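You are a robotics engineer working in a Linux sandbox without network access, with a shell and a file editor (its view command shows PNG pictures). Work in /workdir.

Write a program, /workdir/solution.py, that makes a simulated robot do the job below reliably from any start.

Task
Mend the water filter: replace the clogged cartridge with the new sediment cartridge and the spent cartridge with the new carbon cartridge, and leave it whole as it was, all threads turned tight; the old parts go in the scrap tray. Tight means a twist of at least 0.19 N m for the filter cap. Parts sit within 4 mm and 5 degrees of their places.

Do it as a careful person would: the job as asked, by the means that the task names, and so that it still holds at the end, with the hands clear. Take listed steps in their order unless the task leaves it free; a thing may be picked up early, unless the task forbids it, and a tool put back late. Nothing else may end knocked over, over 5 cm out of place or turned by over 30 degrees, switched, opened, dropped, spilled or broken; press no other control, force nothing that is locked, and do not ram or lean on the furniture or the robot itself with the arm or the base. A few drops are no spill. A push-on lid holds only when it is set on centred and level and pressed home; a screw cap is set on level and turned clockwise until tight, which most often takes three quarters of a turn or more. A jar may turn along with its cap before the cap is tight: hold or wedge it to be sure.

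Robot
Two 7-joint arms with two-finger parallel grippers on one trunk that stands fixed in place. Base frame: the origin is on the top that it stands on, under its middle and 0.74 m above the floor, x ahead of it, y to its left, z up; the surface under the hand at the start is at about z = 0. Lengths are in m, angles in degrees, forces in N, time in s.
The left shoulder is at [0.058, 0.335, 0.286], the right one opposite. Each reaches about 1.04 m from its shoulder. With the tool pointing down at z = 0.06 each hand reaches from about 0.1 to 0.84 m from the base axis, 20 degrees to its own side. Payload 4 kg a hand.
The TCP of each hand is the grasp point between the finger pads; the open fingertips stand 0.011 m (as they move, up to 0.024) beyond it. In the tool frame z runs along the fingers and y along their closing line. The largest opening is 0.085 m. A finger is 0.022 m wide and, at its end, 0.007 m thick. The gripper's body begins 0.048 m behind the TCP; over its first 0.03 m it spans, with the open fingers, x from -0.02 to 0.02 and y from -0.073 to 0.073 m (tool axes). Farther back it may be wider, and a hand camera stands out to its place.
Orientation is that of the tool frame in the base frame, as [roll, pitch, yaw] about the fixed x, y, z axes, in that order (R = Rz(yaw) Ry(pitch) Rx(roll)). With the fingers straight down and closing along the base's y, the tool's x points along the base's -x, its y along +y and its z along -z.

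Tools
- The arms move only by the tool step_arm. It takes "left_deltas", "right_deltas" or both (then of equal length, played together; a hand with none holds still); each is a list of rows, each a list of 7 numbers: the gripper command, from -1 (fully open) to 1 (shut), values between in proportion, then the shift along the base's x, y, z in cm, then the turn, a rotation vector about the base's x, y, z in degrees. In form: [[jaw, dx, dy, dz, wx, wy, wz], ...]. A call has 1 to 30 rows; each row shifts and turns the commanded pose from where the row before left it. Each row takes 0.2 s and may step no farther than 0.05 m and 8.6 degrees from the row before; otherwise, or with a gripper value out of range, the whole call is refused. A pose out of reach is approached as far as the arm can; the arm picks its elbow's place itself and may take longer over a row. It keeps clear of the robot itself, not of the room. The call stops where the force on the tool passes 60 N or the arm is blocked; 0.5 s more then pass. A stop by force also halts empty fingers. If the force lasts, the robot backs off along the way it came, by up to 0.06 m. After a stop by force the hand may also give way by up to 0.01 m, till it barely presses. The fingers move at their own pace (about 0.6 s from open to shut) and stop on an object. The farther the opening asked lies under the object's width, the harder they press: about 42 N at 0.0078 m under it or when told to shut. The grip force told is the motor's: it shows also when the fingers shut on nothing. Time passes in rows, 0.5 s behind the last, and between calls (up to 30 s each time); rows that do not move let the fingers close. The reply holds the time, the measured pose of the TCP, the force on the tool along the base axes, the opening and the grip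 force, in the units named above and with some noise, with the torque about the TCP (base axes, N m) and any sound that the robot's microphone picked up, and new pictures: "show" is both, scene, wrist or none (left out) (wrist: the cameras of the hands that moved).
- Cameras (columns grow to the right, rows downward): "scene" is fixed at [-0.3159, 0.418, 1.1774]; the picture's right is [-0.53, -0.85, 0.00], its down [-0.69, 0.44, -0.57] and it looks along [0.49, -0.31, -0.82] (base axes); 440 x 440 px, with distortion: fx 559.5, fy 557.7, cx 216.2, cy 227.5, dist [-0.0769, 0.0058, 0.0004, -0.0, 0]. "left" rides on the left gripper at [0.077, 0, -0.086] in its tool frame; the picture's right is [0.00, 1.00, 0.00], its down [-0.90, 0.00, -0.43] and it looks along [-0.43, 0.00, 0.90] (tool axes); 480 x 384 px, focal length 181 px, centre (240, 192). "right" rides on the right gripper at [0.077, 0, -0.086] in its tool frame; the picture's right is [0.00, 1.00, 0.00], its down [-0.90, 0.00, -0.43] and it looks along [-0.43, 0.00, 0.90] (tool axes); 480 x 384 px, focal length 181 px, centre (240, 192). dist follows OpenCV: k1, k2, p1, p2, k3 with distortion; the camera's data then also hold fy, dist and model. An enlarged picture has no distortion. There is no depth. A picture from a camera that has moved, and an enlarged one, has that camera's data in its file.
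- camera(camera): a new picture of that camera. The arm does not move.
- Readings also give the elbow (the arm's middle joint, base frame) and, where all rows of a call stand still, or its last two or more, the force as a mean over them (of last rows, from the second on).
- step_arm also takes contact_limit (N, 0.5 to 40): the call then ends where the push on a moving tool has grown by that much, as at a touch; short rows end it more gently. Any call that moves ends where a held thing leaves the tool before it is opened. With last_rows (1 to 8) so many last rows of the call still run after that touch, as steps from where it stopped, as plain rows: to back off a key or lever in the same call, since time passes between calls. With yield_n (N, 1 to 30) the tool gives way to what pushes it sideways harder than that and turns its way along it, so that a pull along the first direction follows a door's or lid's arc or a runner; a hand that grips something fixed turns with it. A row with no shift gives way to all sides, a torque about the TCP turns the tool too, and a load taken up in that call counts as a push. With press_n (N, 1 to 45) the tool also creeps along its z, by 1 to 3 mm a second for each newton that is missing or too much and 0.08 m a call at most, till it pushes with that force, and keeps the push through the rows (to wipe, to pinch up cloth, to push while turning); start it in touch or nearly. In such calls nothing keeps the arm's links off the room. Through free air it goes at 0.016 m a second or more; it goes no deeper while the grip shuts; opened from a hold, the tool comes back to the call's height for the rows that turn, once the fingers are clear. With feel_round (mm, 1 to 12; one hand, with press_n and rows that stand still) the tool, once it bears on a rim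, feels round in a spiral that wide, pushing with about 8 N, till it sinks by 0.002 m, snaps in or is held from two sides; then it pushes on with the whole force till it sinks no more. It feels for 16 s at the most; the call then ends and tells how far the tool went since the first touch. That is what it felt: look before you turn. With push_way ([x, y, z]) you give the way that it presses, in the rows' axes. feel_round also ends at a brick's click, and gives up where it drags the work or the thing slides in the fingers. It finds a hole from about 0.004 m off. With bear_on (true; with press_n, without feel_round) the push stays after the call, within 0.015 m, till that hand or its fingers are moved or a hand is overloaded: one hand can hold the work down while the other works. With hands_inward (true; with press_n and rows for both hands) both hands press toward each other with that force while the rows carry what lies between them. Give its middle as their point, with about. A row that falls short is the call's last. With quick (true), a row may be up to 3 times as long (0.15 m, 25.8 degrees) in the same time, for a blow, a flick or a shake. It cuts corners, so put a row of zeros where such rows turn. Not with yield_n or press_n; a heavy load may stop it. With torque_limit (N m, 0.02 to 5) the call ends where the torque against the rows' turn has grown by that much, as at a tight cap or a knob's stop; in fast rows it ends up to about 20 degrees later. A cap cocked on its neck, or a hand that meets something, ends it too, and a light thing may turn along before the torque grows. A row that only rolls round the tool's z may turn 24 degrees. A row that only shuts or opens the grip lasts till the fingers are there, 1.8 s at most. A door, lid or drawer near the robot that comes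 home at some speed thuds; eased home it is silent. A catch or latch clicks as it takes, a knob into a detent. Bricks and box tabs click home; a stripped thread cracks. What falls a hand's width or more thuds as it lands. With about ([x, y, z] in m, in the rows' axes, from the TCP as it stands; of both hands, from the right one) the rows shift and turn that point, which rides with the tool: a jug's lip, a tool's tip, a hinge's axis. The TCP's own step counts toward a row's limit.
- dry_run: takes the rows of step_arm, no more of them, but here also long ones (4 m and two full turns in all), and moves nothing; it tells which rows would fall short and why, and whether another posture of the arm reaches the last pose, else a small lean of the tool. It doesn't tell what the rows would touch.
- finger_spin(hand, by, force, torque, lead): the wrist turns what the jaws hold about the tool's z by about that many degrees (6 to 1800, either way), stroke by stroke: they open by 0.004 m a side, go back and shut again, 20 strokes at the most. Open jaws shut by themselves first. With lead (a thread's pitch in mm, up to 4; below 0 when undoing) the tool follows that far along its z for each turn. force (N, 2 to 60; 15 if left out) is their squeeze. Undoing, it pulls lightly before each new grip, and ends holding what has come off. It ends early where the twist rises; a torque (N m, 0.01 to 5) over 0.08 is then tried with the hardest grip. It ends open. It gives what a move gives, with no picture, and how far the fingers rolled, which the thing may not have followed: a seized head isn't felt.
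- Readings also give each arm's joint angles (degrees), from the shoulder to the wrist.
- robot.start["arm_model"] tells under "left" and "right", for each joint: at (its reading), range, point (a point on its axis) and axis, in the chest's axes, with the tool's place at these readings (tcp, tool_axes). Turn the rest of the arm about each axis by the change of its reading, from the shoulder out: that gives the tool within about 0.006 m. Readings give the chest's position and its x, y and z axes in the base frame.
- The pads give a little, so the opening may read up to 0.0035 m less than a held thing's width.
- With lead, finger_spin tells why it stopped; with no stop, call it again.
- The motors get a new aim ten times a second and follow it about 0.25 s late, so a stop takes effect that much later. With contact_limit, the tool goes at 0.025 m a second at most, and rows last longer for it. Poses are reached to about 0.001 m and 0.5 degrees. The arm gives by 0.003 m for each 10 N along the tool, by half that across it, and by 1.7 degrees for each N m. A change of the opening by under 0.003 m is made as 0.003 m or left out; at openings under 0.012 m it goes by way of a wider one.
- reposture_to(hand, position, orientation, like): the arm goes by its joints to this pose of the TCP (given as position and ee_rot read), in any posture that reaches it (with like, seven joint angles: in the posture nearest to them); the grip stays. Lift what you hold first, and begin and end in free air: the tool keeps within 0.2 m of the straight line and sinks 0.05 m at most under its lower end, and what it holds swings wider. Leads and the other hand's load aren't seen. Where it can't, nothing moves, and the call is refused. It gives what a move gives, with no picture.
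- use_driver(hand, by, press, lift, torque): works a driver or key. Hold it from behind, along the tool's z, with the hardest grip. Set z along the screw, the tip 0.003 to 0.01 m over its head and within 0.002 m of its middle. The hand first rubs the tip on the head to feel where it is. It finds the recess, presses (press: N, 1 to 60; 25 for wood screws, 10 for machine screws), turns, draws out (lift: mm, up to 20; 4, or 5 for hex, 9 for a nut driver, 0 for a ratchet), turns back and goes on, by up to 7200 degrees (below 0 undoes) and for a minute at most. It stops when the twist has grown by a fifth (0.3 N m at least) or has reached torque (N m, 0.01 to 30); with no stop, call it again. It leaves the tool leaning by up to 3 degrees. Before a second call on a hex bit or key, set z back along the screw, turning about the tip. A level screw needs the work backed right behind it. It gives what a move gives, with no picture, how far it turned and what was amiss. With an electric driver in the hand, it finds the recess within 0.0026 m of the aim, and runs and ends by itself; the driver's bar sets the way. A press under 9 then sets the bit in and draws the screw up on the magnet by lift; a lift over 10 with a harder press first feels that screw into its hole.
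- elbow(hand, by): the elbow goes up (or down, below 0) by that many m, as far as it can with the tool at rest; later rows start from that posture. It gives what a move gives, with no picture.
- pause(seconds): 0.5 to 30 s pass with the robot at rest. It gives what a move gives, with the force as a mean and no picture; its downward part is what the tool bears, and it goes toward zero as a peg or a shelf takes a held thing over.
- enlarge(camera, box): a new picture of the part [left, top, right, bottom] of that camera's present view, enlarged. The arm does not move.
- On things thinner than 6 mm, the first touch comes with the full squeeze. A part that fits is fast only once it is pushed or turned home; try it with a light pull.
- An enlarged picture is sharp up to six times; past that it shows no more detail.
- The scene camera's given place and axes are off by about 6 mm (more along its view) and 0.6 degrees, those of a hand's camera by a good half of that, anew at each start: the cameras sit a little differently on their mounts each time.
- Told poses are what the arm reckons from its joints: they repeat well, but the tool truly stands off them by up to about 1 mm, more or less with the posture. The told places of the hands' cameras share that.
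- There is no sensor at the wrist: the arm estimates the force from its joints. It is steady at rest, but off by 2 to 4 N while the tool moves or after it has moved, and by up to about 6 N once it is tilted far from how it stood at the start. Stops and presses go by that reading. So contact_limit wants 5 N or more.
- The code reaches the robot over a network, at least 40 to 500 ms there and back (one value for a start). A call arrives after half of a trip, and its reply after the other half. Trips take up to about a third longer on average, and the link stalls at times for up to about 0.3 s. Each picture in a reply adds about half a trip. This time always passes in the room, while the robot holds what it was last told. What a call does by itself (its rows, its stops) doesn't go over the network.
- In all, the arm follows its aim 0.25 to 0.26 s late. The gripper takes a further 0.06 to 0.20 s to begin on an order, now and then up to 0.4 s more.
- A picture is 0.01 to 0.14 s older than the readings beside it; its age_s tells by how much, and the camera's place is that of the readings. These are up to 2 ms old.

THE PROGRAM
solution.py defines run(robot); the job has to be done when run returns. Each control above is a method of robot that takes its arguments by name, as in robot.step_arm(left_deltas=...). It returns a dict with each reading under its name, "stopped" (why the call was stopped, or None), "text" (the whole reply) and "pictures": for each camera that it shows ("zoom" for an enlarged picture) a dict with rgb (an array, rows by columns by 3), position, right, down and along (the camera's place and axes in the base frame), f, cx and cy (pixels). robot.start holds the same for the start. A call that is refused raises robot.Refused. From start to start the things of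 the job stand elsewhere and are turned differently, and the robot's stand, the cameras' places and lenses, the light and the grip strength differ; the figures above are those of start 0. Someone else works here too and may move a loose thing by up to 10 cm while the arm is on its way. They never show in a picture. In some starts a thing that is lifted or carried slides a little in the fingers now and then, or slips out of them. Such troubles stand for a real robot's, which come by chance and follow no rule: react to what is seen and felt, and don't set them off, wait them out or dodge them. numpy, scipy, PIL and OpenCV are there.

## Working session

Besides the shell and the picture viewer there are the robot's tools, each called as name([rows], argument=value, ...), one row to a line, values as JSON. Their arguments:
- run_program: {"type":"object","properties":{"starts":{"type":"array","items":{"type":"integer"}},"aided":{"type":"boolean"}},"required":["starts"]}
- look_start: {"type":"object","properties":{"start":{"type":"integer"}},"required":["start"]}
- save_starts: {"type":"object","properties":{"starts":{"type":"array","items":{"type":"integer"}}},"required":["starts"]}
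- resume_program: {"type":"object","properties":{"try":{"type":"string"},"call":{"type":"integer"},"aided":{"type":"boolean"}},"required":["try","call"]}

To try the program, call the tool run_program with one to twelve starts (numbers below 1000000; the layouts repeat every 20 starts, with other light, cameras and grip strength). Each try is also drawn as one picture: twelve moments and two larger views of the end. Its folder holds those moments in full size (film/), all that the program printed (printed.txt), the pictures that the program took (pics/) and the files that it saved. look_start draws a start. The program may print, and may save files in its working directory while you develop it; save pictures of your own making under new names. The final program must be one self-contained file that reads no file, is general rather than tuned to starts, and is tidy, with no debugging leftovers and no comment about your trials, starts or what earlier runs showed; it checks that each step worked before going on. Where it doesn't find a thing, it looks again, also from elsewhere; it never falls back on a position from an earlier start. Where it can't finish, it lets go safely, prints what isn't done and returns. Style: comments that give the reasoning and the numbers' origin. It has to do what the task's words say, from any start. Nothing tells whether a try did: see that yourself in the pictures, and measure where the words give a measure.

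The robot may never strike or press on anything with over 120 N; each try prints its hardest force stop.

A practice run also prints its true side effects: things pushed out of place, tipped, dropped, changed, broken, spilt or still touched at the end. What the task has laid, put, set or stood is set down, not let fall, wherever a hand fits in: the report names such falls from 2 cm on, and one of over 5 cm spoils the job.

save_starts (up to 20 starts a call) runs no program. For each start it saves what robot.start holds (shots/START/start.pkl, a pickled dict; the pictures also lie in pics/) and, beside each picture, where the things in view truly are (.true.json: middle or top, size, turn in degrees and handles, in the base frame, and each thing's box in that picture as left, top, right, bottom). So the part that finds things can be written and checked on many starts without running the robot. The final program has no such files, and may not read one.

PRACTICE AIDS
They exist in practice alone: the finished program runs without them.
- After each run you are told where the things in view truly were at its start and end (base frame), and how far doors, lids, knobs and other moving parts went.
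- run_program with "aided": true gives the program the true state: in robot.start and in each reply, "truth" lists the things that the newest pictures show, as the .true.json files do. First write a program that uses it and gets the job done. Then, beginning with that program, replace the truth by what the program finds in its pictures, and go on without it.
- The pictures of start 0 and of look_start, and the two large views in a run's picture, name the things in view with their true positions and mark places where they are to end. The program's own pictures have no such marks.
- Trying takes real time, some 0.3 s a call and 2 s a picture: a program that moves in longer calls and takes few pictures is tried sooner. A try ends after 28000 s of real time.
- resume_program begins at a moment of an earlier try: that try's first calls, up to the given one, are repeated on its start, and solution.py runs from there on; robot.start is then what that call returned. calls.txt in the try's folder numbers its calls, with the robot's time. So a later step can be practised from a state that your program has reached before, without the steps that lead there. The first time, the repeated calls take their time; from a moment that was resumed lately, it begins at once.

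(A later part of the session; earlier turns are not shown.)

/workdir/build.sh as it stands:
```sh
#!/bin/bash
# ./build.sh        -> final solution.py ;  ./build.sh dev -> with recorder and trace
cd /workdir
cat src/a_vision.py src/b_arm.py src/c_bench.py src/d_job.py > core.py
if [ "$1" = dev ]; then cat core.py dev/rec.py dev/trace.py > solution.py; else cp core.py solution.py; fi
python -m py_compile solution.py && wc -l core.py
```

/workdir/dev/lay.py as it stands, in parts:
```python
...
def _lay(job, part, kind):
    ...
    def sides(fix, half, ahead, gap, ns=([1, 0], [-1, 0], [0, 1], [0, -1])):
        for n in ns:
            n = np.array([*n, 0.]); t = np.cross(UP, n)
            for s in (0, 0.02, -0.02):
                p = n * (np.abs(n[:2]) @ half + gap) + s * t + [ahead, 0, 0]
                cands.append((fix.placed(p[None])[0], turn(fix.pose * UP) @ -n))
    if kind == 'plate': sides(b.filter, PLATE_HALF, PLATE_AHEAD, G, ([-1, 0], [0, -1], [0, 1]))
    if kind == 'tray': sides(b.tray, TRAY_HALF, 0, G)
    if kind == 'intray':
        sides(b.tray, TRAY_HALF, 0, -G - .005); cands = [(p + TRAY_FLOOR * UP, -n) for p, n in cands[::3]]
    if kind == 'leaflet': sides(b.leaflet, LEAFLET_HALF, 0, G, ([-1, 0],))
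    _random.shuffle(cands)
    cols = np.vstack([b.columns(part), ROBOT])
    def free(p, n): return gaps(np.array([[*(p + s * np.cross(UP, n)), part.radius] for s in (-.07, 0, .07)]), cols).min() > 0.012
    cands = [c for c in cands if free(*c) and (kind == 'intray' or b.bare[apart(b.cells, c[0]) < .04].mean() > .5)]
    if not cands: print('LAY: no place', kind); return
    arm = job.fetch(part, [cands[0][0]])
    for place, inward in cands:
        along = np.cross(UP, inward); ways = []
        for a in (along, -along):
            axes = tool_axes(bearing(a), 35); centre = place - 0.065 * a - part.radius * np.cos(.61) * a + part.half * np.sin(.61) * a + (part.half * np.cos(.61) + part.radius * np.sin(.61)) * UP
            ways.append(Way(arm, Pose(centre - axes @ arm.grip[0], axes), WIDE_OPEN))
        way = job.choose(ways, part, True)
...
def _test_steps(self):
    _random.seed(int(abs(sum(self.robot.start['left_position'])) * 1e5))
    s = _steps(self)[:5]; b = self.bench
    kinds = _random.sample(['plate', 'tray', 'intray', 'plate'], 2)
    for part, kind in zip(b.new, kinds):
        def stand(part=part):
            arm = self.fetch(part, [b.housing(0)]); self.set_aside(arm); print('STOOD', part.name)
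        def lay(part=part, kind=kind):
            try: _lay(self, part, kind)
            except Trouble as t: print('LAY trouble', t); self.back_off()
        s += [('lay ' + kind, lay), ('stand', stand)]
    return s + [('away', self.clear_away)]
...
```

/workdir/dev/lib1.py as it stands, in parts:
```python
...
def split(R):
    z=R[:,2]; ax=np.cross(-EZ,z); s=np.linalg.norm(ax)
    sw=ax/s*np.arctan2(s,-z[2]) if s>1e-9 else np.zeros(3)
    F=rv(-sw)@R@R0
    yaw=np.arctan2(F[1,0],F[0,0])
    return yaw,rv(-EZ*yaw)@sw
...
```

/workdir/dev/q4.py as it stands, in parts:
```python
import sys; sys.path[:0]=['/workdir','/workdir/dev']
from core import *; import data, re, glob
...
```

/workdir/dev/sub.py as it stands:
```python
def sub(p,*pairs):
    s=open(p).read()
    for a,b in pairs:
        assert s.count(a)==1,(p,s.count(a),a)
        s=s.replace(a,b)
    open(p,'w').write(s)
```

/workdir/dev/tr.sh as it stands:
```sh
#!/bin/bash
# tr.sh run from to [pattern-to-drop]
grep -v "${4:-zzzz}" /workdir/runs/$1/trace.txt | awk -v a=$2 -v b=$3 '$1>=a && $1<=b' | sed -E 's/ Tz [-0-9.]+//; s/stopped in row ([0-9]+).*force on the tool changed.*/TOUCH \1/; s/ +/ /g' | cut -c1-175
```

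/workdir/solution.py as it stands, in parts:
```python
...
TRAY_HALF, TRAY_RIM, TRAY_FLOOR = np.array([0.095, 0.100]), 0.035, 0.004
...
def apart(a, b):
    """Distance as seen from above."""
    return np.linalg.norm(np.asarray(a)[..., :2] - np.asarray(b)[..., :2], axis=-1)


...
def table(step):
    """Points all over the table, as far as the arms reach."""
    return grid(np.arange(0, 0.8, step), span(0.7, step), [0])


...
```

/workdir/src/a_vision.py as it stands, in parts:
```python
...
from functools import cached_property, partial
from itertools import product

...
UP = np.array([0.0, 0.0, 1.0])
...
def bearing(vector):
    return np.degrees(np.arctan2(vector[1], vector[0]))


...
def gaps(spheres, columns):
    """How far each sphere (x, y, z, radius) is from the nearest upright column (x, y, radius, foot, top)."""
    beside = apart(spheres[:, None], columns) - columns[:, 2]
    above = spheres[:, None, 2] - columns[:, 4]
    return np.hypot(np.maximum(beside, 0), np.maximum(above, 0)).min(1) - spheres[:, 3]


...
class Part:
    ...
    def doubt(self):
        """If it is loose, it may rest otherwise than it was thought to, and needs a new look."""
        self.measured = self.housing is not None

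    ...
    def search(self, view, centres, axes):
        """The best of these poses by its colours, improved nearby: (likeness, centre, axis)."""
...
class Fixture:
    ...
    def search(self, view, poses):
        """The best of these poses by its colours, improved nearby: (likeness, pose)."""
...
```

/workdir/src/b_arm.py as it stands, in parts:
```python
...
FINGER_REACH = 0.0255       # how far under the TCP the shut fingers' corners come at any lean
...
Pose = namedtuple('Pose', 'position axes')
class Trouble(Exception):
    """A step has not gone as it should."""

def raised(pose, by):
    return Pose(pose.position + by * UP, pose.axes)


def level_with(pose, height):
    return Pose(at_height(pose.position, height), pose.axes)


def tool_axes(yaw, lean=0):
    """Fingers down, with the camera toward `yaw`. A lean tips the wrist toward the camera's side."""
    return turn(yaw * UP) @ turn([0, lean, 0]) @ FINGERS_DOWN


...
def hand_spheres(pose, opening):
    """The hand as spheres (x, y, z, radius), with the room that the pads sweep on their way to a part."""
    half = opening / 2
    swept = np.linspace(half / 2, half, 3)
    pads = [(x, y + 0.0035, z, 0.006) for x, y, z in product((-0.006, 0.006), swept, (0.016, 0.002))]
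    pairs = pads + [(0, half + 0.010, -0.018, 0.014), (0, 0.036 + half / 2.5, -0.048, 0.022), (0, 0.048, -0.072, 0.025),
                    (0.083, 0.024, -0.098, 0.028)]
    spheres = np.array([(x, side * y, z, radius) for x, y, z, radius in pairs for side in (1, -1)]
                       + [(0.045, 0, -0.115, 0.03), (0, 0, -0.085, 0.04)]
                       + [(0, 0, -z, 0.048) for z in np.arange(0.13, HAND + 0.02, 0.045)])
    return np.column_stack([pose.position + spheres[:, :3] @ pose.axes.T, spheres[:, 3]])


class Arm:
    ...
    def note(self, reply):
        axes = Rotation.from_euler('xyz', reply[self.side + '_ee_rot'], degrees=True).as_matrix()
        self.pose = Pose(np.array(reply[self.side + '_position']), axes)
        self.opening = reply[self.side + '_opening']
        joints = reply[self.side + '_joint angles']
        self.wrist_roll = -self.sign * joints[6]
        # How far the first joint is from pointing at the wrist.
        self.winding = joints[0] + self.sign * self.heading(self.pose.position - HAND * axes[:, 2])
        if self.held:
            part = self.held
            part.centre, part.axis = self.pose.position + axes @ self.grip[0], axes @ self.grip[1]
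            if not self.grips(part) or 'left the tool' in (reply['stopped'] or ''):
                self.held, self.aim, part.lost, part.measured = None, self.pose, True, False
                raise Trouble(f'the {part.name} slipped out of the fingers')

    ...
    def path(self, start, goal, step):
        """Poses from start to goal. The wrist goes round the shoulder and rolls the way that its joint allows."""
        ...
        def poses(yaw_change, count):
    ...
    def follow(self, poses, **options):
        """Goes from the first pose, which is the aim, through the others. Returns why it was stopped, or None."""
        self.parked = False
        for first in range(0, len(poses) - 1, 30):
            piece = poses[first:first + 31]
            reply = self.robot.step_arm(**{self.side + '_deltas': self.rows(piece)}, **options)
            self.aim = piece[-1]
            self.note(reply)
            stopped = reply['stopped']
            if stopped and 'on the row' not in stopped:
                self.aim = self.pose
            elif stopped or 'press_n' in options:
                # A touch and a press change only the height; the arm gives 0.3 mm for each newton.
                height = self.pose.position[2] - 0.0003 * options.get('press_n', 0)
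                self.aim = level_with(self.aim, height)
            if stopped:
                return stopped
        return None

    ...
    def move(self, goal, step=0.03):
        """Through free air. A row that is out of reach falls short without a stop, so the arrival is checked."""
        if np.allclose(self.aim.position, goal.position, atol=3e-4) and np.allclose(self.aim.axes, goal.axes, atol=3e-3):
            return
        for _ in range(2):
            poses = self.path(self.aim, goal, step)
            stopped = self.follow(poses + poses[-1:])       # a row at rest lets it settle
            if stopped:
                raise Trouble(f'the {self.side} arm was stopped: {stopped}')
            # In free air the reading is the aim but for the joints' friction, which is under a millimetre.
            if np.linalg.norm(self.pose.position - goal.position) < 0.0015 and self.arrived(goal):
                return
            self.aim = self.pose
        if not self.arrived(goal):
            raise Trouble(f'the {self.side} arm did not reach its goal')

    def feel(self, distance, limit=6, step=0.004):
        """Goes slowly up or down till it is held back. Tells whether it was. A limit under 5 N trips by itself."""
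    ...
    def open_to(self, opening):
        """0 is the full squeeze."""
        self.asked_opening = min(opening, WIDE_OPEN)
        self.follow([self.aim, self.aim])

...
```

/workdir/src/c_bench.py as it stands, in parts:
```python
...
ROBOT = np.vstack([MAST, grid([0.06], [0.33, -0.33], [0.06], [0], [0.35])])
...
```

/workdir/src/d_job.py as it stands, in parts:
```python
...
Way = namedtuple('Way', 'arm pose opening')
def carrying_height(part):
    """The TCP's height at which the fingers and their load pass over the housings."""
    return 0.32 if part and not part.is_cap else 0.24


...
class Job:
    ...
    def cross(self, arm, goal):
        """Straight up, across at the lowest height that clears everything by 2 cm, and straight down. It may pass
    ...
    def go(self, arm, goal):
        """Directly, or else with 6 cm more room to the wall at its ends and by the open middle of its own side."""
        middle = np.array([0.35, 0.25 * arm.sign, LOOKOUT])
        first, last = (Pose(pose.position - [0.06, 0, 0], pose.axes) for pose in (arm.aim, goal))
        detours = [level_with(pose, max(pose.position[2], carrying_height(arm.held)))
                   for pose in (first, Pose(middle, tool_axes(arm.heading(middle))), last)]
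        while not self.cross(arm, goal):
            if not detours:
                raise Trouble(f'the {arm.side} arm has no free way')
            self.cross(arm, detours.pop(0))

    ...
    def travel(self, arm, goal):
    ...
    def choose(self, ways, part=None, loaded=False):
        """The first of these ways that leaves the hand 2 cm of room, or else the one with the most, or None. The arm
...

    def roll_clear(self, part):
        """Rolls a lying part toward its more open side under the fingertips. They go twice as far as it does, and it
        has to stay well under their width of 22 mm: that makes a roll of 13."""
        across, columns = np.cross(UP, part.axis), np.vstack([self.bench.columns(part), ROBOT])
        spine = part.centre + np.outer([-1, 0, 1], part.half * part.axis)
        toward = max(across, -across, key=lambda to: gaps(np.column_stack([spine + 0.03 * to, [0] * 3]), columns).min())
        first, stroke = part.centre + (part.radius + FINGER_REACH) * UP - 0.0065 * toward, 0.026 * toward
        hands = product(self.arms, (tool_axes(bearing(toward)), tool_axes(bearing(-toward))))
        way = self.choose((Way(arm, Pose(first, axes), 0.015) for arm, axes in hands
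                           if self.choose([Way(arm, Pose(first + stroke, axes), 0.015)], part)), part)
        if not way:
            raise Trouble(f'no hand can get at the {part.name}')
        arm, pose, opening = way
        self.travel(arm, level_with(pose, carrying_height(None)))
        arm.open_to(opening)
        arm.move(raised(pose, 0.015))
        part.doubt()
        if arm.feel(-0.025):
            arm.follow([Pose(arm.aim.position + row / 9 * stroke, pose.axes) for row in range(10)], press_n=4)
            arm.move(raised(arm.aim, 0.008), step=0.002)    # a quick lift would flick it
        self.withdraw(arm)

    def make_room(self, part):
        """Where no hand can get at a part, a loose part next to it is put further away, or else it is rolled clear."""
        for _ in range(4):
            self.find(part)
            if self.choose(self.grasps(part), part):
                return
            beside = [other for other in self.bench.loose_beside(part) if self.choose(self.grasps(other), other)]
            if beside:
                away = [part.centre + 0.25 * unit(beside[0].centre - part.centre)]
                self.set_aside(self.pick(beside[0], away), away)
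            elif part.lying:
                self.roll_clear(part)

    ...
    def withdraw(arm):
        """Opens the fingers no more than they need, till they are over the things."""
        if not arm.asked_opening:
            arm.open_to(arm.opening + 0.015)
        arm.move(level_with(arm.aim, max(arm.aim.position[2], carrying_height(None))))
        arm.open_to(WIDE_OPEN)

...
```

```bash
cd /workdir && cat > /tmp/ed.py <<'E'
import sys,re; sys.path.insert(0,'/workdir/dev')
from sub import sub
s=open('/workdir/src/d_job.py').read()
a=s.index('    def roll_clear'); b=s.index('    def make_room')
s=s[:a]+'''    def roll_clear(self, part):
        """Rolls a lying part toward its more open side under the fingertips, which may lean to that side."""
        across, columns = np.cross(UP, part.axis), np.vstack([self.bench.columns(part), ROBOT])
        spine = part.centre + np.outer([-1, 0, 1], part.half * part.axis)
        toward = max(across, -across, key=lambda to: gaps(np.column_stack([spine + 0.03 * to, [0] * 3]), columns).min())

        def stroke(axes):
            """It rolls 13 mm along the table and as far along the fingertips, well within their width of 22."""
            along = np.sign(axes[:, 0] @ toward) * axes[:, 0]
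            first = part.centre - (part.radius + FINGER_REACH) * axes[:, 2] - 0.0065 * along
            return [Pose(first + share * 0.013 * (toward + along), axes) for share in np.linspace(0, 1, 10)]
        hands = [(arm, stroke(tool_axes(bearing(side * toward), side * lean)))
                 for lean, arm, side in product((0, 15, 30), self.arms, (1, -1))]
        way = self.choose((Way(arm, poses[0], 0.015) for arm, poses in hands
                           if self.choose([Way(arm, poses[-1], 0.015)], part)), part)
        if not way:
            raise Trouble(f'no hand can get at the {part.name}')
        arm, pose, opening = way
        self.travel(arm, level_with(pose, carrying_height(None)))
        arm.open_to(opening)
        arm.move(raised(pose, 0.015))
        part.doubt()
        if arm.feel(-0.025):
            arm.follow([raised(it, arm.aim.position[2] - pose.position[2]) for it in stroke(pose.axes)], press_n=4)
            arm.move(raised(arm.aim, 0.008), step=0.002)    # a quick lift would flick it
        self.withdraw(arm)

'''+s[b:]
open('/workdir/src/d_job.py','w').write(s)
sub('/workdir/src/b_arm.py',
('''(0, 0, -0.085, 0.04)]''','''(0, 0, -0.09, 0.046)]'''),
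('''[(0, 0, -z, 0.048) for z''','''[(0, 0, -z, 0.05) for z'''),
('''        self.opening = reply[self.side + '_opening']
''','''        self.opening = reply[self.side + '_opening']
        self.force = np.linalg.norm(reply[self.side + '_wrist_force'])
'''),
('''        """Through free air. A row that is out of reach falls short without a stop, so the arrival is checked."""
''','''        """Through free air. Neither a row that falls short nor a push under 60 N stops a call, so both are checked."""
'''),
('''            if stopped:
                raise Trouble(f'the {self.side} arm was stopped: {stopped}')
''','''            if stopped or self.force > 13:      # in free air it reads up to 8 N
                self.aim = self.pose
                raise Trouble(f'the {self.side} arm has met something')
'''))
E
python /tmp/ed.py; python - <<'E'
import re,glob,numpy as np
F=[]
for f in glob.glob('/workdir/runs/0[12][1269]_*/trace.txt')+glob.glob('/workdir/runs/024_*/trace.txt'):
    if '022_start13' in f or '022_start8' in f: continue
    for l in open(f):
        m=re.search(r'step_arm \w \[([^\]]*)\] \[([^\]]*)\] F \[([^\]]*)\].* op (\S+)',l)
        if m and 'stopped' not in l:
            p=eval(m.group(1)); fo=eval(m.group(3)); F.append((np.linalg.norm(fo),p[2],float(m.group(4)),f.split('/')[-2],l[:14]))
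F.sort(reverse=True)
print(len(F), np.percentile([f[0] for f in F],[50,90,99,99.9]))
for f in [f for f in F if not(0.14<f[1]<0.17 and f[2]<0.075)][:12]: print(f)
print([round(f[0],1) for f in F if (0.14<f[1]<0.17 and f[2]<0.075)][:20])
E
```

```text
9154 [1.80554701 3.45499632 6.33732445 8.2596966 ]
(np.float64(38.22695384149775), 0.4423, 0.0853, '012_start0', '  27.6 #11    ')
(np.float64(26.442012026319023), 0.0722, 0.0051, '024_start11', ' 596.1 #289   ')
(np.float64(11.874763155532829), 0.0641, 0.015, '024_start0', ' 174.8 #98    ')
(np.float64(6.97065276713738), 0.0629, 0.0147, '024_start4', ' 502.4 #237   ')
(np.float64(6.884039511798287), 0.106, 0.0534, '024_start11', ' 320.4 #152   ')
(np.float64(6.673829485385434), 0.0631, 0.0152, '024_start4', ' 161.3 #74    ')
(np.float64(6.609841147864296), 0.0869, 0.085, '024_start11', ' 730.9 #349   ')
(np.float64(6.468384651518492), 0.2408, 0.0534, '024_start11', ' 322.5 #153   ')
(np.float64(6.468384651518492), 0.1361, 0.0386, '024_start11', ' 315.6 #150   ')
(np.float64(6.357672530100933), 0.1894, 0.085, '024_start11', ' 725.0 #344   ')
(np.float64(6.315853069855251), 0.063, 0.0156, '024_start4', ' 259.1 #116   ')
(np.float64(6.258594091327541), 0.1895, 0.085, '024_start11', ' 729.1 #348   ')
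[np.float64(9.2), np.float64(8.9), np.float64(8.9), np.float64(8.7), np.float64(8.7), np.float64(8.3), np.float64(8.3), np.float64(8.2), np.float64(8.1), np.float64(8.0), np.float64(8.0), np.float64(8.0), np.float64(8.0), np.float64(7.9), np.float64(7.8), np.float64(7.8), np.float64(7.7), np.float64(7.7), np.float64(7.7), np.float64(7.6)]
```

```bash
cd /workdir && cat > /tmp/ed.py <<'E'
import sys,re; sys.path.insert(0,'/workdir/dev')
from sub import sub
sub('/workdir/src/b_arm.py',
('''            if stopped or self.force > 13:      # in free air it reads up to 8 N
                self.aim = self.pose
''','''            if stopped or self.force > 13:      # in free air the estimate is off by 10 N at the most
'''))
sub('/workdir/dev/lay.py',
("""['plate', 'tray', 'intray', 'plate']""","""['plate', 'tray', 'intray']"""),
("""sides(b.tray, TRAY_HALF, 0, -G - .005); cands""","""sides(b.tray, TRAY_HALF, 0, -G - .005); b.tray.lost = True; cols0 = np.vstack([b.columns(part), ROBOT]); b.tray.lost = False; cands"""),
("""    cols = np.vstack([b.columns(part), ROBOT])
""","""    cols = cols0 if kind == 'intray' else np.vstack([b.columns(part), ROBOT])
"""),
("""(kind == 'intray' or b.bare[apart(b.cells, c[0]) < .04].mean() > .5)""","""(kind == 'intray' or b.table[0, 1] + .1 < c[0][1] and c[0][0] < b.table[1, 0] - .1)"""))
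E
python /tmp/ed.py; ./build.sh dev; cat dev/lay.py >> solution.py; python -m py_compile solution.py
```

```text
1646 core.py
```

run_program(starts=[11,1,13,7], aided=true)

```text
start 11: the program ran to its end; ended at 398 s after 236 calls; force stops 0; side effects: none; picture: runs/028_start11/film.png
truly, at the start (base frame, m): sediment cartridge middle [0.424, 0.225, 0.063], turned -40.0 degrees; carbon cartridge middle [0.254, 0.234, 0.063], turned 154.0 degrees; filter cap middle [0.355, 0.058, 0.146], turned -90.0 degrees; filter cap middle [0.355, -0.058, 0.146], turned -90.0 degrees; clogged cartridge middle [0.355, 0.058, 0.101], turned -90.0 degrees; spent cartridge middle [0.355, -0.058, 0.101], turned -90.0 degrees; scrap tray top [0.345, -0.29, 0.004], turned -90.0 degrees; leaflet middle [0.659, 0.063, 0.133], turned -92.0 degrees; water filter middle [0.383, 0.009, 0.068], turned -90.0 degrees; scrap tray middle [0.345, -0.29, 0.018], turned -90.0 degrees
truly, at the end (base frame, m): sediment cartridge middle [0.18, -0.139, 0.063], turned -98.0 degrees; carbon cartridge middle [0.319, 0.24, 0.063], turned 148.0 degrees; filter cap middle [0.355, 0.058, 0.146], turned -90.0 degrees; filter cap middle [0.355, -0.058, 0.146], turned -90.0 degrees; clogged cartridge middle [0.355, 0.058, 0.101], turned -90.0 degrees; spent cartridge middle [0.355, -0.058, 0.101], turned -90.0 degrees; scrap tray top [0.345, -0.29, 0.004], turned -90.0 degrees
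LAY trouble the sediment cartridge cannot be brought to its place
STOOD sediment cartridge
LAY: no way intray
STOOD carbon cartridge
The filter is mended.
end  398.3 #236

start 1: the program ran to its end; ended at 722 s after 423 calls; force stops 0; side effects: none; picture: runs/028_start1/film.png
truly, at the start (base frame, m): sediment cartridge middle [0.237, 0.006, 0.063], turned -35.0 degrees; carbon cartridge middle [0.59, 0.193, 0.063], turned 39.0 degrees; filter cap middle [0.355, 0.008, 0.146], turned -90.0 degrees; filter cap middle [0.355, -0.108, 0.146], turned -90.0 degrees; clogged cartridge middle [0.355, 0.008, 0.101], turned -90.0 degrees; spent cartridge middle [0.355, -0.108, 0.101], turned -90.0 degrees; scrap tray top [0.345, -0.34, 0.004], turned -90.0 degrees; leaflet middle [0.588, -0.146, 0.133], turned -90.0 degrees; scrap tray middle [0.345, -0.34, 0.018], turned -90.0 degrees; water filter middle [0.383, -0.041, 0.068], turned -90.0 degrees
truly, at the end (base frame, m): sediment cartridge middle [0.321, 0.219, 0.063], turned 104.0 degrees; carbon cartridge middle [0.272, -0.308, 0.023], turned 0.0 degrees; filter cap middle [0.355, 0.008, 0.146], turned -90.0 degrees; filter cap middle [0.356, -0.108, 0.146], turned -90.0 degrees; clogged cartridge middle [0.357, 0.008, 0.101], turned -88.0 degrees; spent cartridge middle [0.355, -0.109, 0.101], turned -87.0 degrees; scrap tray top [0.345, -0.338, 0.004], turned -90.0 degrees
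 rolled 12.4 rolled 6.5 rolled 14.1 LAY plate gap 2.2 way False
 300.0 #162 Trying to stand: no hand can get at the sediment cartridge.
 396.4 #213 Trying to stand: no hand can get at the sediment cartridge.
 541.8 #299 Trying to stand: the sediment cartridge slipped out of the fingers.
STOOD sediment cartridge
 rolled 16.8 rolled 7.9 rolled 17.5LAY: no roll
 LAY intray gap 9.4 way False
 708.8 #411 Trying to stand: no hand can get at the carbon cartridge.
 710.9 #412 Trying to stand: no hand can get at the carbon cartridge.
 711.7 #413 Trying to stand: no hand can get at the carbon cartridge.
 712.4 #414 Trying to stand: no hand can get at the carbon cartridge.
 713.2 #415 Trying to stand: no hand can get at the carbon cartridge.
 714.0 #416 Trying to stand: no hand can get at the carbon cartridge.
 714.7 #417 Trying to stand: no hand can get at the carbon cartridge.
 715.5 #418 Trying to stand: no hand can get at the carbon cartridge.
 716.2 #419 Trying to stand: no hand can get at the carbon cartridge.
 717.0 #420 Trying to stand: no hand can get at the carbon cartridge.
Not done: stand, away.
end  722.2 #423

start 13: the program ran to its end; ended at 1534 s after 703 calls; force stops 0; side effects: none; picture: runs/028_start13/film.png
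truly, at the start (base frame, m): sediment cartridge middle [0.222, 0.069, 0.063], turned -132.0 degrees; carbon cartridge middle [0.393, 0.255, 0.063], turned 67.0 degrees; filter cap middle [0.355, 0.058, 0.146], turned -90.0 degrees; filter cap middle [0.355, -0.058, 0.146], turned -90.0 degrees; clogged cartridge middle [0.355, 0.058, 0.101], turned -90.0 degrees; spent cartridge middle [0.355, -0.058, 0.101], turned -90.0 degrees; scrap tray top [0.345, -0.29, 0.004], turned -90.0 degrees; leaflet middle [0.631, -0.083, 0.133], turned -82.0 degrees; water filter middle [0.383, 0.009, 0.068], turned -90.0 degrees; scrap tray middle [0.345, -0.29, 0.018], turned -90.0 degrees
truly, at the end (base frame, m): sediment cartridge middle [0.3, 0.201, 0.063], turned -48.0 degrees; carbon cartridge middle [0.521, 0.221, 0.063], turned 10.0 degrees; filter cap middle [0.355, 0.058, 0.146], turned -90.0 degrees; filter cap middle [0.355, -0.058, 0.146], turned -90.0 degrees; clogged cartridge middle [0.355, 0.058, 0.101], turned -90.0 degrees; spent cartridge middle [0.355, -0.058, 0.101], turned -90.0 degrees; scrap tray top [0.345, -0.287, 0.004], turned -90.0 degrees
 rolled 14.2 rolled 19.0 rolled 3.8 rolled 8.0 LAY tray gap -1.1 way False
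 343.9 #161 Trying to stand: no hand can get at the sediment cartridge.
 455.9 #213 Trying to stand: no hand can get at the sediment cartridge.
STOOD sediment cartridge
 rolled 10.7 rolled 22.0 rolled 10.2 rolled 0.6 rolled 0.1 LAY plate gap 3.1 way False
 922.3 #429 Trying to stand: no hand can get at the carbon cartridge.
1041.3 #481 Trying to stand: no hand can get at the carbon cartridge.
1159.7 #532 Trying to stand: no hand can get at the carbon cartridge.
1279.4 #584 Trying to stand: no hand can get at the carbon cartridge.
STOOD carbon cartridge
The filter is mended.
end 1533.4 #703

start 7: the program ran to its end; ended at 1062 s after 623 calls; force stops 0; side effects: none; picture: runs/028_start7/film.png
truly, at the start (base frame, m): sediment cartridge middle [0.355, 0.278, 0.063], turned 58.0 degrees; carbon cartridge middle [0.282, 0.237, 0.063], turned -127.0 degrees; filter cap middle [0.355, 0.108, 0.146], turned -90.0 degrees; filter cap middle [0.355, -0.008, 0.146], turned -90.0 degrees; clogged cartridge middle [0.355, 0.108, 0.101], turned -90.0 degrees; spent cartridge middle [0.355, -0.008, 0.101], turned -90.0 degrees; scrap tray top [0.345, -0.24, 0.004], turned -90.0 degrees; water filter middle [0.383, 0.059, 0.068], turned -90.0 degrees; leaflet middle [0.619, 0.077, 0.133], turned -98.0 degrees; scrap tray middle [0.345, -0.24, 0.018], turned -90.0 degrees
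truly, at the end (base frame, m): sediment cartridge middle [0.23, -0.218, 0.023], turned -178.0 degrees; carbon cartridge middle [0.282, 0.237, 0.063], turned -127.0 degrees; filter cap middle [0.355, 0.108, 0.146], turned -90.0 degrees; filter cap middle [0.355, -0.008, 0.146], turned -90.0 degrees; clogged cartridge middle [0.355, 0.108, 0.101], turned -90.0 degrees; spent cartridge middle [0.355, -0.008, 0.101], turned -90.0 degrees; scrap tray top [0.304, -0.231, 0.004], turned -88.0 degrees
 rolled 14.1 rolled 15.1 rolled 17.3 LAY intray gap -2.4 way False
 265.4 #150 Trying to stand: no hand can get at the sediment cartridge.
 353.2 #202 Trying to stand: no hand can get at the sediment cartridge.
 441.6 #254 Trying to stand: no hand can get at the sediment cartridge.
 528.9 #306 Trying to stand: no hand can get at the sediment cartridge.
 615.8 #358 Trying to stand: no hand can get at the sediment cartridge.
 703.6 #410 Trying to stand: no hand can get at the sediment cartridge.
 790.6 #462 Trying to stand: no hand can get at the sediment cartridge.
 877.3 #514 Trying to stand: no hand can get at the sediment cartridge.
 966.5 #568 Trying to stand: no hand can get at the sediment cartridge.
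1053.3 #620 Trying to stand: no hand can get at the sediment cartridge.
Not done: stand, lay tray, stand, away.
end 1061.8 #623
```

```bash
cd /workdir && for r in 028_start1 028_start13 028_start7; do echo $r; awk '/===== stand/{on=1} /===== lay/{on=0} on && /roll_clear/{r=1} on && r && /op 0.01[45]/ && /force on the tool/ {split($0,a,"[][]"); rot=a[4]} on && r && /-> examine/ {split($0,a,"[][]"); printf "%s | rot %s\n", a[2], rot; r=0}' runs/$r/trace.txt | head -22 | tr -d ',' | awk '{printf "%.0f,%.0f(%.0f,%.0f) ", $1,$2,$7,$8}'; echo; done; S='s/\[-?[0-9]+, -?[0-9]+, -?[0-9]+, -?[0-9]+, -?[0-9]+, -?[0-9]+, -?[0-9]+\]//'; dev/tr.sh 028_start7 176 222 "fit " | sed -E "$S" | cut -c1-140 | head -30
```

```text
028_start1
281,-100(30,180) 282,-100(30,-180) 282,-101(30,-180) 282,-102(30,180) 270,-102(30,-180) 260,-103(15,180) 271,-103(15,180) 265,-102(15,180) 249,-104(15,180) 273,-309(30,-0) 
028_start13
339,-406(30,-91) 340,-410(30,-90) 339,-416(30,-90) 339,-414(30,-90) 338,-415(30,-92) 338,-416(30,-91) 337,-417(30,-90) 338,-434(15,-90) 280,-17(30,-178) 280,-17(30,-180) 276,-17(30,-179) 278,-18(30,-179) 280,-18(30,-178) 280,-18(30,-180) 280,-18(30,-179) 280,-18(30,-180) 280,-18(30,-180) 277,-17(30,-180) 277,-18(30,-179) 280,-18(30,-179) 280,-18(30,-179) 280,-18(30,-180) 
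028_start7
273,-213(30,-0) 275,-213(30,-0) 272,-213(30,-0) 274,-214(30,1) 268,-214(30,1) 269,-214(30,-0) 268,-214(30,-0) 266,-214(30,-0) 274,-213(30,-0) 269,-213(30,0) 263,-214(30,0) 261,-216(30,0) 260,-216(30,1) 258,-216(30,0) 258,-217(30,0) 257,-217(30,1) 255,-217(30,0) 255,-217(30,1) 255,-217(30,0) 257,-217(30,0) 254,-216(30,1) 253,-217(30,1) 
 176.7 #97 step_arm r [0.2713, -0.2141, 0.0738] [-180.0, 0.0, -0.1] F [1.4, 0.4, -2.1] op 0.0144  
 178.8 #98 step_arm r [0.2712, -0.2134, 0.2394] [-180.0, -0.1, -0.1] F [0.6, 1.6, -2.3] op 0.0144  
 180.2 #99 step_arm r [0.2713, -0.2134, 0.2393] [-180.0, 0.0, -0.1] F [0.6, 1.5, -2.1] op 0.0852  
 180.2 #99 examine sediment cartridge
 181.9 #100 step_arm r [0.2913, -0.2137, 0.2391] [180.0, 0.1, 27.3] F [-0.4, -1.4, -0.2] op 0.0852  
 181.9 #101 TRACK tray [ 0.3448 -0.2334 -0.4 ] -> [ 0.352 -0.231 -0.6667] cpu 0.1
 181.9 #102 -> examine sediment cartridge [273.5, -213.7, 23.5] [0.0054 1. 0. ] err [0.5, -0.7, 0.5] tilt 90
 181.9 #102 ===== stand
 181.9 #102 make_room sediment cartridge
 181.9 #102 roll_clear sediment cartridge
 185.8 #103 step_arm r [0.2906, -0.213, 0.2396] [179.4, 30.0, -0.6] F [1.4, -0.5, -2.7] op 0.0852  
 187.2 #104 step_arm r [0.2906, -0.213, 0.2396] [179.4, 29.9, -0.5] F [1.4, -0.7, -2.7] op 0.0148  
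 189.3 #105 step_arm r [0.2907, -0.2131, 0.0803] [179.4, 30.0, -0.5] F [2.1, -0.4, 0.2] op 0.0148  
 191.3 #106 step_arm r [0.2907, -0.2133, 0.0637] [179.4, 29.9, -0.5] F [1.7, -0.1, 0.7] op 0.0148  TOUCH 7
 193.8 #107 step_arm r [0.3107, -0.2134, 0.0501] [179.4, 29.9, -0.6] F [-0.7, -0.5, -0.6] op 0.0148  
 195.6 #108 step_arm r [0.3111, -0.2129, 0.0586] [179.4, 29.9, -0.5] F [0.4, -0.1, -3.3] op 0.0148  
 197.1 #109 step_arm r [0.3146, -0.2136, 0.0567] [-180.0, 30.1, -0.7] F [0.0, -0.6, -1.0] op 0.0148  
 199.3 #110 step_arm r [0.314, -0.2137, 0.2402] [-180.0, 30.0, -0.7] F [1.6, 0.4, -3.1] op 0.0148  
 200.8 #111 step_arm r [0.3141, -0.2138, 0.24] [-180.0, 30.0, -0.7] F [1.6, 0.5, -3.0] op 0.0848  
 200.8 #111 examine sediment cartridge
 202.8 #112 step_arm r [0.2731, -0.2139, 0.2401] [-179.9, 0.0, 29.2] F [1.8, -0.1, -2.9] op 0.0848  
 202.8 #113 TRACK tray [ 0.352 -0.231 -0.6667] -> [ 0.3459 -0.2319 -0.0952] cpu 0.1
 202.8 #114 -> examine sediment cartridge [273.1, -212.7, 23.5] [0.0008 1. 0. ] err [1.1, 0.3, 0.5] tilt 90
 202.8 #114 roll_clear sediment cartridge
 206.7 #115 step_arm r [0.2896, -0.213, 0.2402] [-179.8, 29.8, -0.2] F [-0.1, -0.2, -2.6] op 0.0848  
 208.2 #116 step_arm r [0.2895, -0.2131, 0.2403] [-179.7, 29.8, -0.2] F [0.0, -0.2, -2.7] op 0.0152  
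 210.2 #117 step_arm r [0.2896, -0.2131, 0.0805] [-179.8, 30.0, -0.1] F [0.1, -0.9, 0.3] op 0.0152  
 212.3 #118 step_arm r [0.2904, -0.2131, 0.0637] [-179.8, 29.9, -0.1] F [1.2, 0.5, -0.9] op 0.0152  TOUCH 7
 214.7 #119 step_arm r [0.3112, -0.2128, 0.0517] [-179.8, 29.9, -0.1] F [0.5, 0.7, -0.7] op 0.0152  
 216.6 #120 step_arm r [0.3108, -0.2129, 0.06] [-179.8, 29.9, -0.1] F [2.8, 0.4, -2.6] op 0.0152  
```

```bash
cd /workdir && cat > /tmp/ed.py <<'E'
import sys,re; sys.path.insert(0,'/workdir/dev')
from sub import sub
s=open('/workdir/src/d_job.py').read()
a=s.index('    def roll_clear'); b=s.index('    def make_room')
s=s[:a]+'''    def roll_clear(self, part):
        """Rolls a lying part 13 mm toward its more open side, under the fingertips. They go twice as far, so it passes
        under 13 of their 22 mm of width."""
        across, columns = np.cross(UP, part.axis), np.vstack([self.bench.columns(part), ROBOT])
        spine = part.centre + np.outer([0, 0.7, -0.7], part.half * part.axis)
        toward = max(across, -across, key=lambda to: gaps(np.column_stack([spine + 0.03 * to, [0] * 3]), columns).min())
        # A lean away from the obstacle gives the wrist room; with much more of it the fingertips slide off.
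        ways = [Way(arm, Pose(point - (part.radius + FINGER_REACH) * axes[:, 2] - 0.0065 * toward, axes), 0.015)
                for axes in (tool_axes(bearing(side * toward), side * lean) for lean, side in product((0, 7), (1, -1)))
                for point, arm in product(spine, self.arms)]
        way = self.choose((way for way in ways if self.choose([way._replace(pose=moved(way.pose, 0.026 * toward))], part)),
                          part)
        if not way:
            raise Trouble(f'no hand can get at the {part.name}')
        arm, pose, opening = way
        self.travel(arm, level_with(pose, carrying_height(None)))
        arm.open_to(opening)
        arm.move(raised(pose, 0.015))
        part.doubt()
        if arm.feel(-0.025):
            arm.follow([moved(arm.aim, by * toward) for by in np.linspace(0, 0.026, 10)], press_n=7)
            arm.move(raised(arm.aim, 0.008), step=0.002)    # a quick lift would flick it
        self.withdraw(arm)

'''+s[b:]
open('/workdir/src/d_job.py','w').write(s)
sub('/workdir/src/d_job.py',
('''        way = self.choose((way for way in ways if self.choose([way._replace(pose=moved(way.pose, 0.026 * toward))], part)),
                          part)
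''','''        ends = (self.choose([Way(arm, moved(pose, 0.026 * toward), opening)], part) for arm, pose, opening in ways)
        way = self.choose(compress(ways, ends), part)
'''))
sub('/workdir/src/a_vision.py',('from itertools import product','from itertools import compress, product'))
sub('/workdir/src/b_arm.py',
('''def raised(pose, by):
    return Pose(pose.position + by * UP, pose.axes)
''','''def moved(pose, shift):
    return Pose(pose.position + shift, pose.axes)


def raised(pose, by):
    return moved(pose, by * UP)
'''))
sub('/workdir/src/d_job.py',
('''(Pose(pose.position - [0.06, 0, 0], pose.axes) for pose''','''(moved(pose, [-0.06, 0, 0]) for pose'''))
sub('/workdir/dev/lay.py',('press_n=4','press_n=7'))
E
python /tmp/ed.py; ./build.sh dev; cat dev/lay.py >> solution.py; python -m py_compile solution.py
cat > dev/rolls.sh <<'E'
for r in "$@"; do echo $r; awk '/===== stand/{on=1} /===== lay/{on=0; if (n) print "|"} on && /roll_clear/{r=1} on && r && /op 0.01[45]/ && /force on the tool/ {split($0,a,"[][]"); rot=a[4]} on && r && /-> examine/ {split($0,a,"[][]"); printf "%s | rot %s\n", a[2], rot; r=0; n++}' /workdir/runs/$r/trace.txt | head -22 | tr -d ',' | awk '{printf "%.0f,%.0f(%.0f,%.0f) ", $1,$2,$7,$8}'; echo; done
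E
chmod +x dev/rolls.sh
```

```text
1647 core.py
```

run_program(starts=[1,13,7], aided=true)

```text
start 1: the program ran to its end; ended at 687 s after 416 calls; force stops 0; side effects: none; picture: runs/029_start1/film.png
truly, at the start (base frame, m): sediment cartridge middle [0.237, 0.006, 0.063], turned -35.0 degrees; carbon cartridge middle [0.59, 0.193, 0.063], turned 39.0 degrees; filter cap middle [0.355, 0.008, 0.146], turned -90.0 degrees; filter cap middle [0.355, -0.108, 0.146], turned -90.0 degrees; clogged cartridge middle [0.355, 0.008, 0.101], turned -90.0 degrees; spent cartridge middle [0.355, -0.108, 0.101], turned -90.0 degrees; scrap tray top [0.345, -0.34, 0.004], turned -90.0 degrees; leaflet middle [0.588, -0.146, 0.133], turned -90.0 degrees; scrap tray middle [0.345, -0.34, 0.018], turned -90.0 degrees; water filter middle [0.383, -0.041, 0.068], turned -90.0 degrees
truly, at the end (base frame, m): sediment cartridge middle [0.46, 0.139, 0.063], turned 56.0 degrees; carbon cartridge middle [0.3, -0.283, 0.04], turned 24.0 degrees; filter cap middle [0.354, 0.007, 0.146], turned -90.0 degrees; filter cap middle [0.355, -0.109, 0.146], turned -90.0 degrees; clogged cartridge middle [0.355, 0.007, 0.101], turned -90.0 degrees; spent cartridge middle [0.355, -0.109, 0.101], turned -90.0 degrees; scrap tray top [0.344, -0.333, 0.004], turned -90.0 degrees
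 rolled 17.1 rolled 5.7 rolled 8.0 LAY plate gap 0.8 way False
 338.0 #191 Trying to stand: the sediment cartridge did not stay where it was put.
 405.0 #228 heard thud
 405.0 #228 Trying to stand: the sediment cartridge slipped out of the fingers.
STOOD sediment cartridge
 rolled 15.0LAY trouble the right arm has met something
 528.6 #311 Trying to stand: the carbon cartridge is not where it was.
 543.8 #322 Trying to stand: the carbon cartridge is not where it was.
 562.4 #333 Trying to stand: the carbon cartridge is not where it was.
 579.3 #345 Trying to stand: the carbon cartridge is not where it was.
 594.4 #356 Trying to stand: the carbon cartridge is not where it was.
 612.6 #367 Trying to stand: the carbon cartridge is not where it was.
 628.9 #378 Trying to stand: the carbon cartridge is not where it was.
 644.8 #390 Trying to stand: the carbon cartridge is not where it was.
 663.0 #401 Trying to stand: the carbon cartridge is not where it was.
 679.0 #412 Trying to stand: the carbon cartridge is not where it was.
Not done: stand, away.
end  686.5 #416

start 13: the program ran to its end; ended at 834 s after 398 calls; force stops 0; side effects: none; picture: runs/029_start13/film.png
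truly, at the start (base frame, m): sediment cartridge middle [0.222, 0.069, 0.063], turned -132.0 degrees; carbon cartridge middle [0.393, 0.255, 0.063], turned 67.0 degrees; filter cap middle [0.355, 0.058, 0.146], turned -90.0 degrees; filter cap middle [0.355, -0.058, 0.146], turned -90.0 degrees; clogged cartridge middle [0.355, 0.058, 0.101], turned -90.0 degrees; spent cartridge middle [0.355, -0.058, 0.101], turned -90.0 degrees; scrap tray top [0.345, -0.29, 0.004], turned -90.0 degrees; leaflet middle [0.631, -0.083, 0.133], turned -82.0 degrees; water filter middle [0.383, 0.009, 0.068], turned -90.0 degrees; scrap tray middle [0.345, -0.29, 0.018], turned -90.0 degrees
truly, at the end (base frame, m): 
 rolled 15.2 rolled 16.8 rolled -6.8 rolled 13.3 rolled 4.9 LAY tray gap -0.0 way False
STOOD sediment cartridge
 rolled 14.4 rolled 15.2 rolled 15.7 rolled 4.5 LAY plate gap 1.5 way False
STOOD carbon cartridge
The filter is mended.
end  833.3 #398

start 7: the program ran to its end; ended at 576 s after 358 calls; force stops 0; side effects: none; picture: runs/029_start7/film.png
truly, at the start (base frame, m): sediment cartridge middle [0.355, 0.278, 0.063], turned 58.0 degrees; carbon cartridge middle [0.282, 0.237, 0.063], turned -127.0 degrees; filter cap middle [0.355, 0.108, 0.146], turned -90.0 degrees; filter cap middle [0.355, -0.008, 0.146], turned -90.0 degrees; clogged cartridge middle [0.355, 0.108, 0.101], turned -90.0 degrees; spent cartridge middle [0.355, -0.008, 0.101], turned -90.0 degrees; scrap tray top [0.345, -0.24, 0.004], turned -90.0 degrees; water filter middle [0.383, 0.059, 0.068], turned -90.0 degrees; leaflet middle [0.619, 0.077, 0.133], turned -98.0 degrees; scrap tray middle [0.345, -0.24, 0.018], turned -90.0 degrees
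truly, at the end (base frame, m): carbon cartridge middle [0.199, -0.06, 0.063], turned -173.0 degrees; filter cap middle [0.355, 0.108, 0.146], turned -90.0 degrees; filter cap middle [0.355, -0.008, 0.146], turned -90.0 degrees; clogged cartridge middle [0.355, 0.108, 0.101], turned -90.0 degrees; spent cartridge middle [0.355, -0.008, 0.101], turned -90.0 degrees
 rolled 13.4 rolled 12.1 rolled 16.3 LAY intray gap -2.9 way False
STOOD sediment cartridge
LAY trouble the carbon cartridge cannot be brought to its place
STOOD carbon cartridge
The filter is mended.
end  576.3 #358
```

```bash
cd /workdir && dev/rolls.sh 029_start1 029_start13 029_start7; python - <<'E'
import re,glob,numpy as np
n=0
for f in sorted(glob.glob('/workdir/runs/0*/trace.txt')):
    L=open(f).read().split('\n'); n+=1
    for i,l in enumerate(L):
        if 'the held t' in l and not any('INJECT' in x for x in L[max(0,i-3):i+1]):
            prev=[x for x in L[:i] if 'step_arm' in x][-1]
            P=lambda x:np.array(eval(re.search(r'step_arm \w (\[[^\]]*\])',x).group(1)))
            tr=[x for x in L[i:i+3] if 'TROUBLE' in x]
            print(f.split('/')[-2],P(prev),'->',P(l),tr[0][-50:-26] if tr else '')
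print(n)
E
dev/tr.sh 029_start1 318 339 "fit " | sed -E 's/\[-?[0-9]+, -?[0-9]+, -?[0-9]+, -?[0-9]+, -?[0-9]+, -?[0-9]+, -?[0-9]+\]//' | cut -c1-140
```

```text
029_start1
266,-70(7,-180) 253,-69(7,-180) 0,0(0,0) 
029_start13
340,-420(7,-91) 340,-434(-7,90) 339,-446(0,-90) 0,0(0,0) 267,-17(7,-180) 255,-17(7,-180) 
029_start7
280,-215(7,-0) 293,-215(7,-1) 310,-215(7,-0) 0,0(0,0) 
013_start4 [ 0.239 -0.54   0.123] -> [ 0.239  -0.5392  0.2396] E the clogged cartridge 
015_start1 [0.5893 0.1935 0.1238] -> [0.5896 0.1929 0.2096] 
016_start2 [0.2585 0.2602 0.3202] -> [0.2944 0.1724 0.319 ] LE the carbon cartridge 
019_start2 [0.3413 0.276  0.1232] -> [0.3406 0.2752 0.2034] LE the carbon cartridge 
019_start4 [ 0.254  -0.1078  0.1668] -> [ 0.2535 -0.1074  0.2445] BLE the spent cartridge 
022_start3 [0.1946 0.1346 0.1223] -> [0.1939 0.1352 0.2086]  the sediment cartridge 
024_start4 [0.2223 0.1613 0.1225] -> [0.2226 0.1613 0.2145] LE the carbon cartridge 
024_start4 [0.2764 0.155  0.0275] -> [0.2769 0.1545 0.2168] LE the carbon cartridge 
024_start4 [0.2265 0.156  0.3201] -> [0.2263 0.1569 0.2413] LE the carbon cartridge 
029_start1 [0.4804 0.1395 0.1231] -> [0.4799 0.14   0.3085]  the sediment cartridge 
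87
 318.8 #178 step_arm r [0.2539, -0.0721, 0.0274] [179.8, 0.1, 89.9] F [-1.8, 0.1, 3.3] op 0.0387  
 322.0 #179 step_arm r [0.254, -0.0717, 0.3203] [179.9, 0.1, 89.9] F [-1.0, 0.7, 0.3] op 0.0387  
 322.0 #179 set_down right 
 322.0 #179 carry right 
 323.9 #180 step_arm r [0.206, 0.0467, 0.32] [179.8, 0.0, 68.5] F [0.3, 0.5, 1.7] op 0.0387  
 323.9 #181 check_grip right 
 323.9 #182 -> check_grip right [0.8, 0.0, 7.9] [ 1. -0. -0.0018] err [-0.7, -1.6, 0.1] tilt 90
 323.9 #182 lower right 
 326.8 #183 step_arm r [0.2198, 0.0796, 0.3203] [179.8, 0.0, 68.5] F [-1.6, -0.1, -1.8] op 0.0387  
 329.4 #184 step_arm r [0.219, 0.0783, 0.0572] [179.8, 0.0, 68.5] F [-0.9, 0.7, 1.7] op 0.0387  
 332.4 #185 step_arm r [0.2193, 0.0798, 0.0273] [179.8, -0.1, 68.5] F [-0.1, 1.1, 4.3] op 0.0387  TOUCH 13
 332.4 #185 -> lower right True -0.1
 332.4 #185 release right 
 333.6 #186 step_arm r [0.2193, 0.0798, 0.0272] [179.8, 0.0, 68.5] F [-0.7, 1.7, 3.5] op 0.0543  
 335.9 #187 step_arm r [0.2197, 0.0789, 0.2404] [179.8, -0.1, 68.5] F [-1.4, 1.7, 2.4] op 0.0543  
 337.1 #188 step_arm r [0.2197, 0.079, 0.2403] [179.8, -0.1, 68.5] F [-1.3, 1.8, 2.5] op 0.0853  
 337.1 #188 examine sediment cartridge
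 338.0 #189 step_arm r [0.2193, 0.0805, 0.2401] [179.8, -0.1, 68.5] F [-0.4, 0.8, 0.9] op 0.0853  
 338.0 #190 TRACK sediment cartridge [0.2196 0.0805 0.0195] -> [0.2 0.0905 0.0195] (array([0.3584, 0.9336, 0. ]), 'err [0.0, 0.5, -0.5] tilt
 338.0 #191 -> examine sediment cartridge [200.0, 88.3, 19.5] [0.3759 0.9266 0. ] err [0.0, -1.7, -0.5] tilt 90
 338.0 #191 !!!!! TROUBLE the sediment cartridge did not stay where it was put
 338.0 #191 back_off 
```

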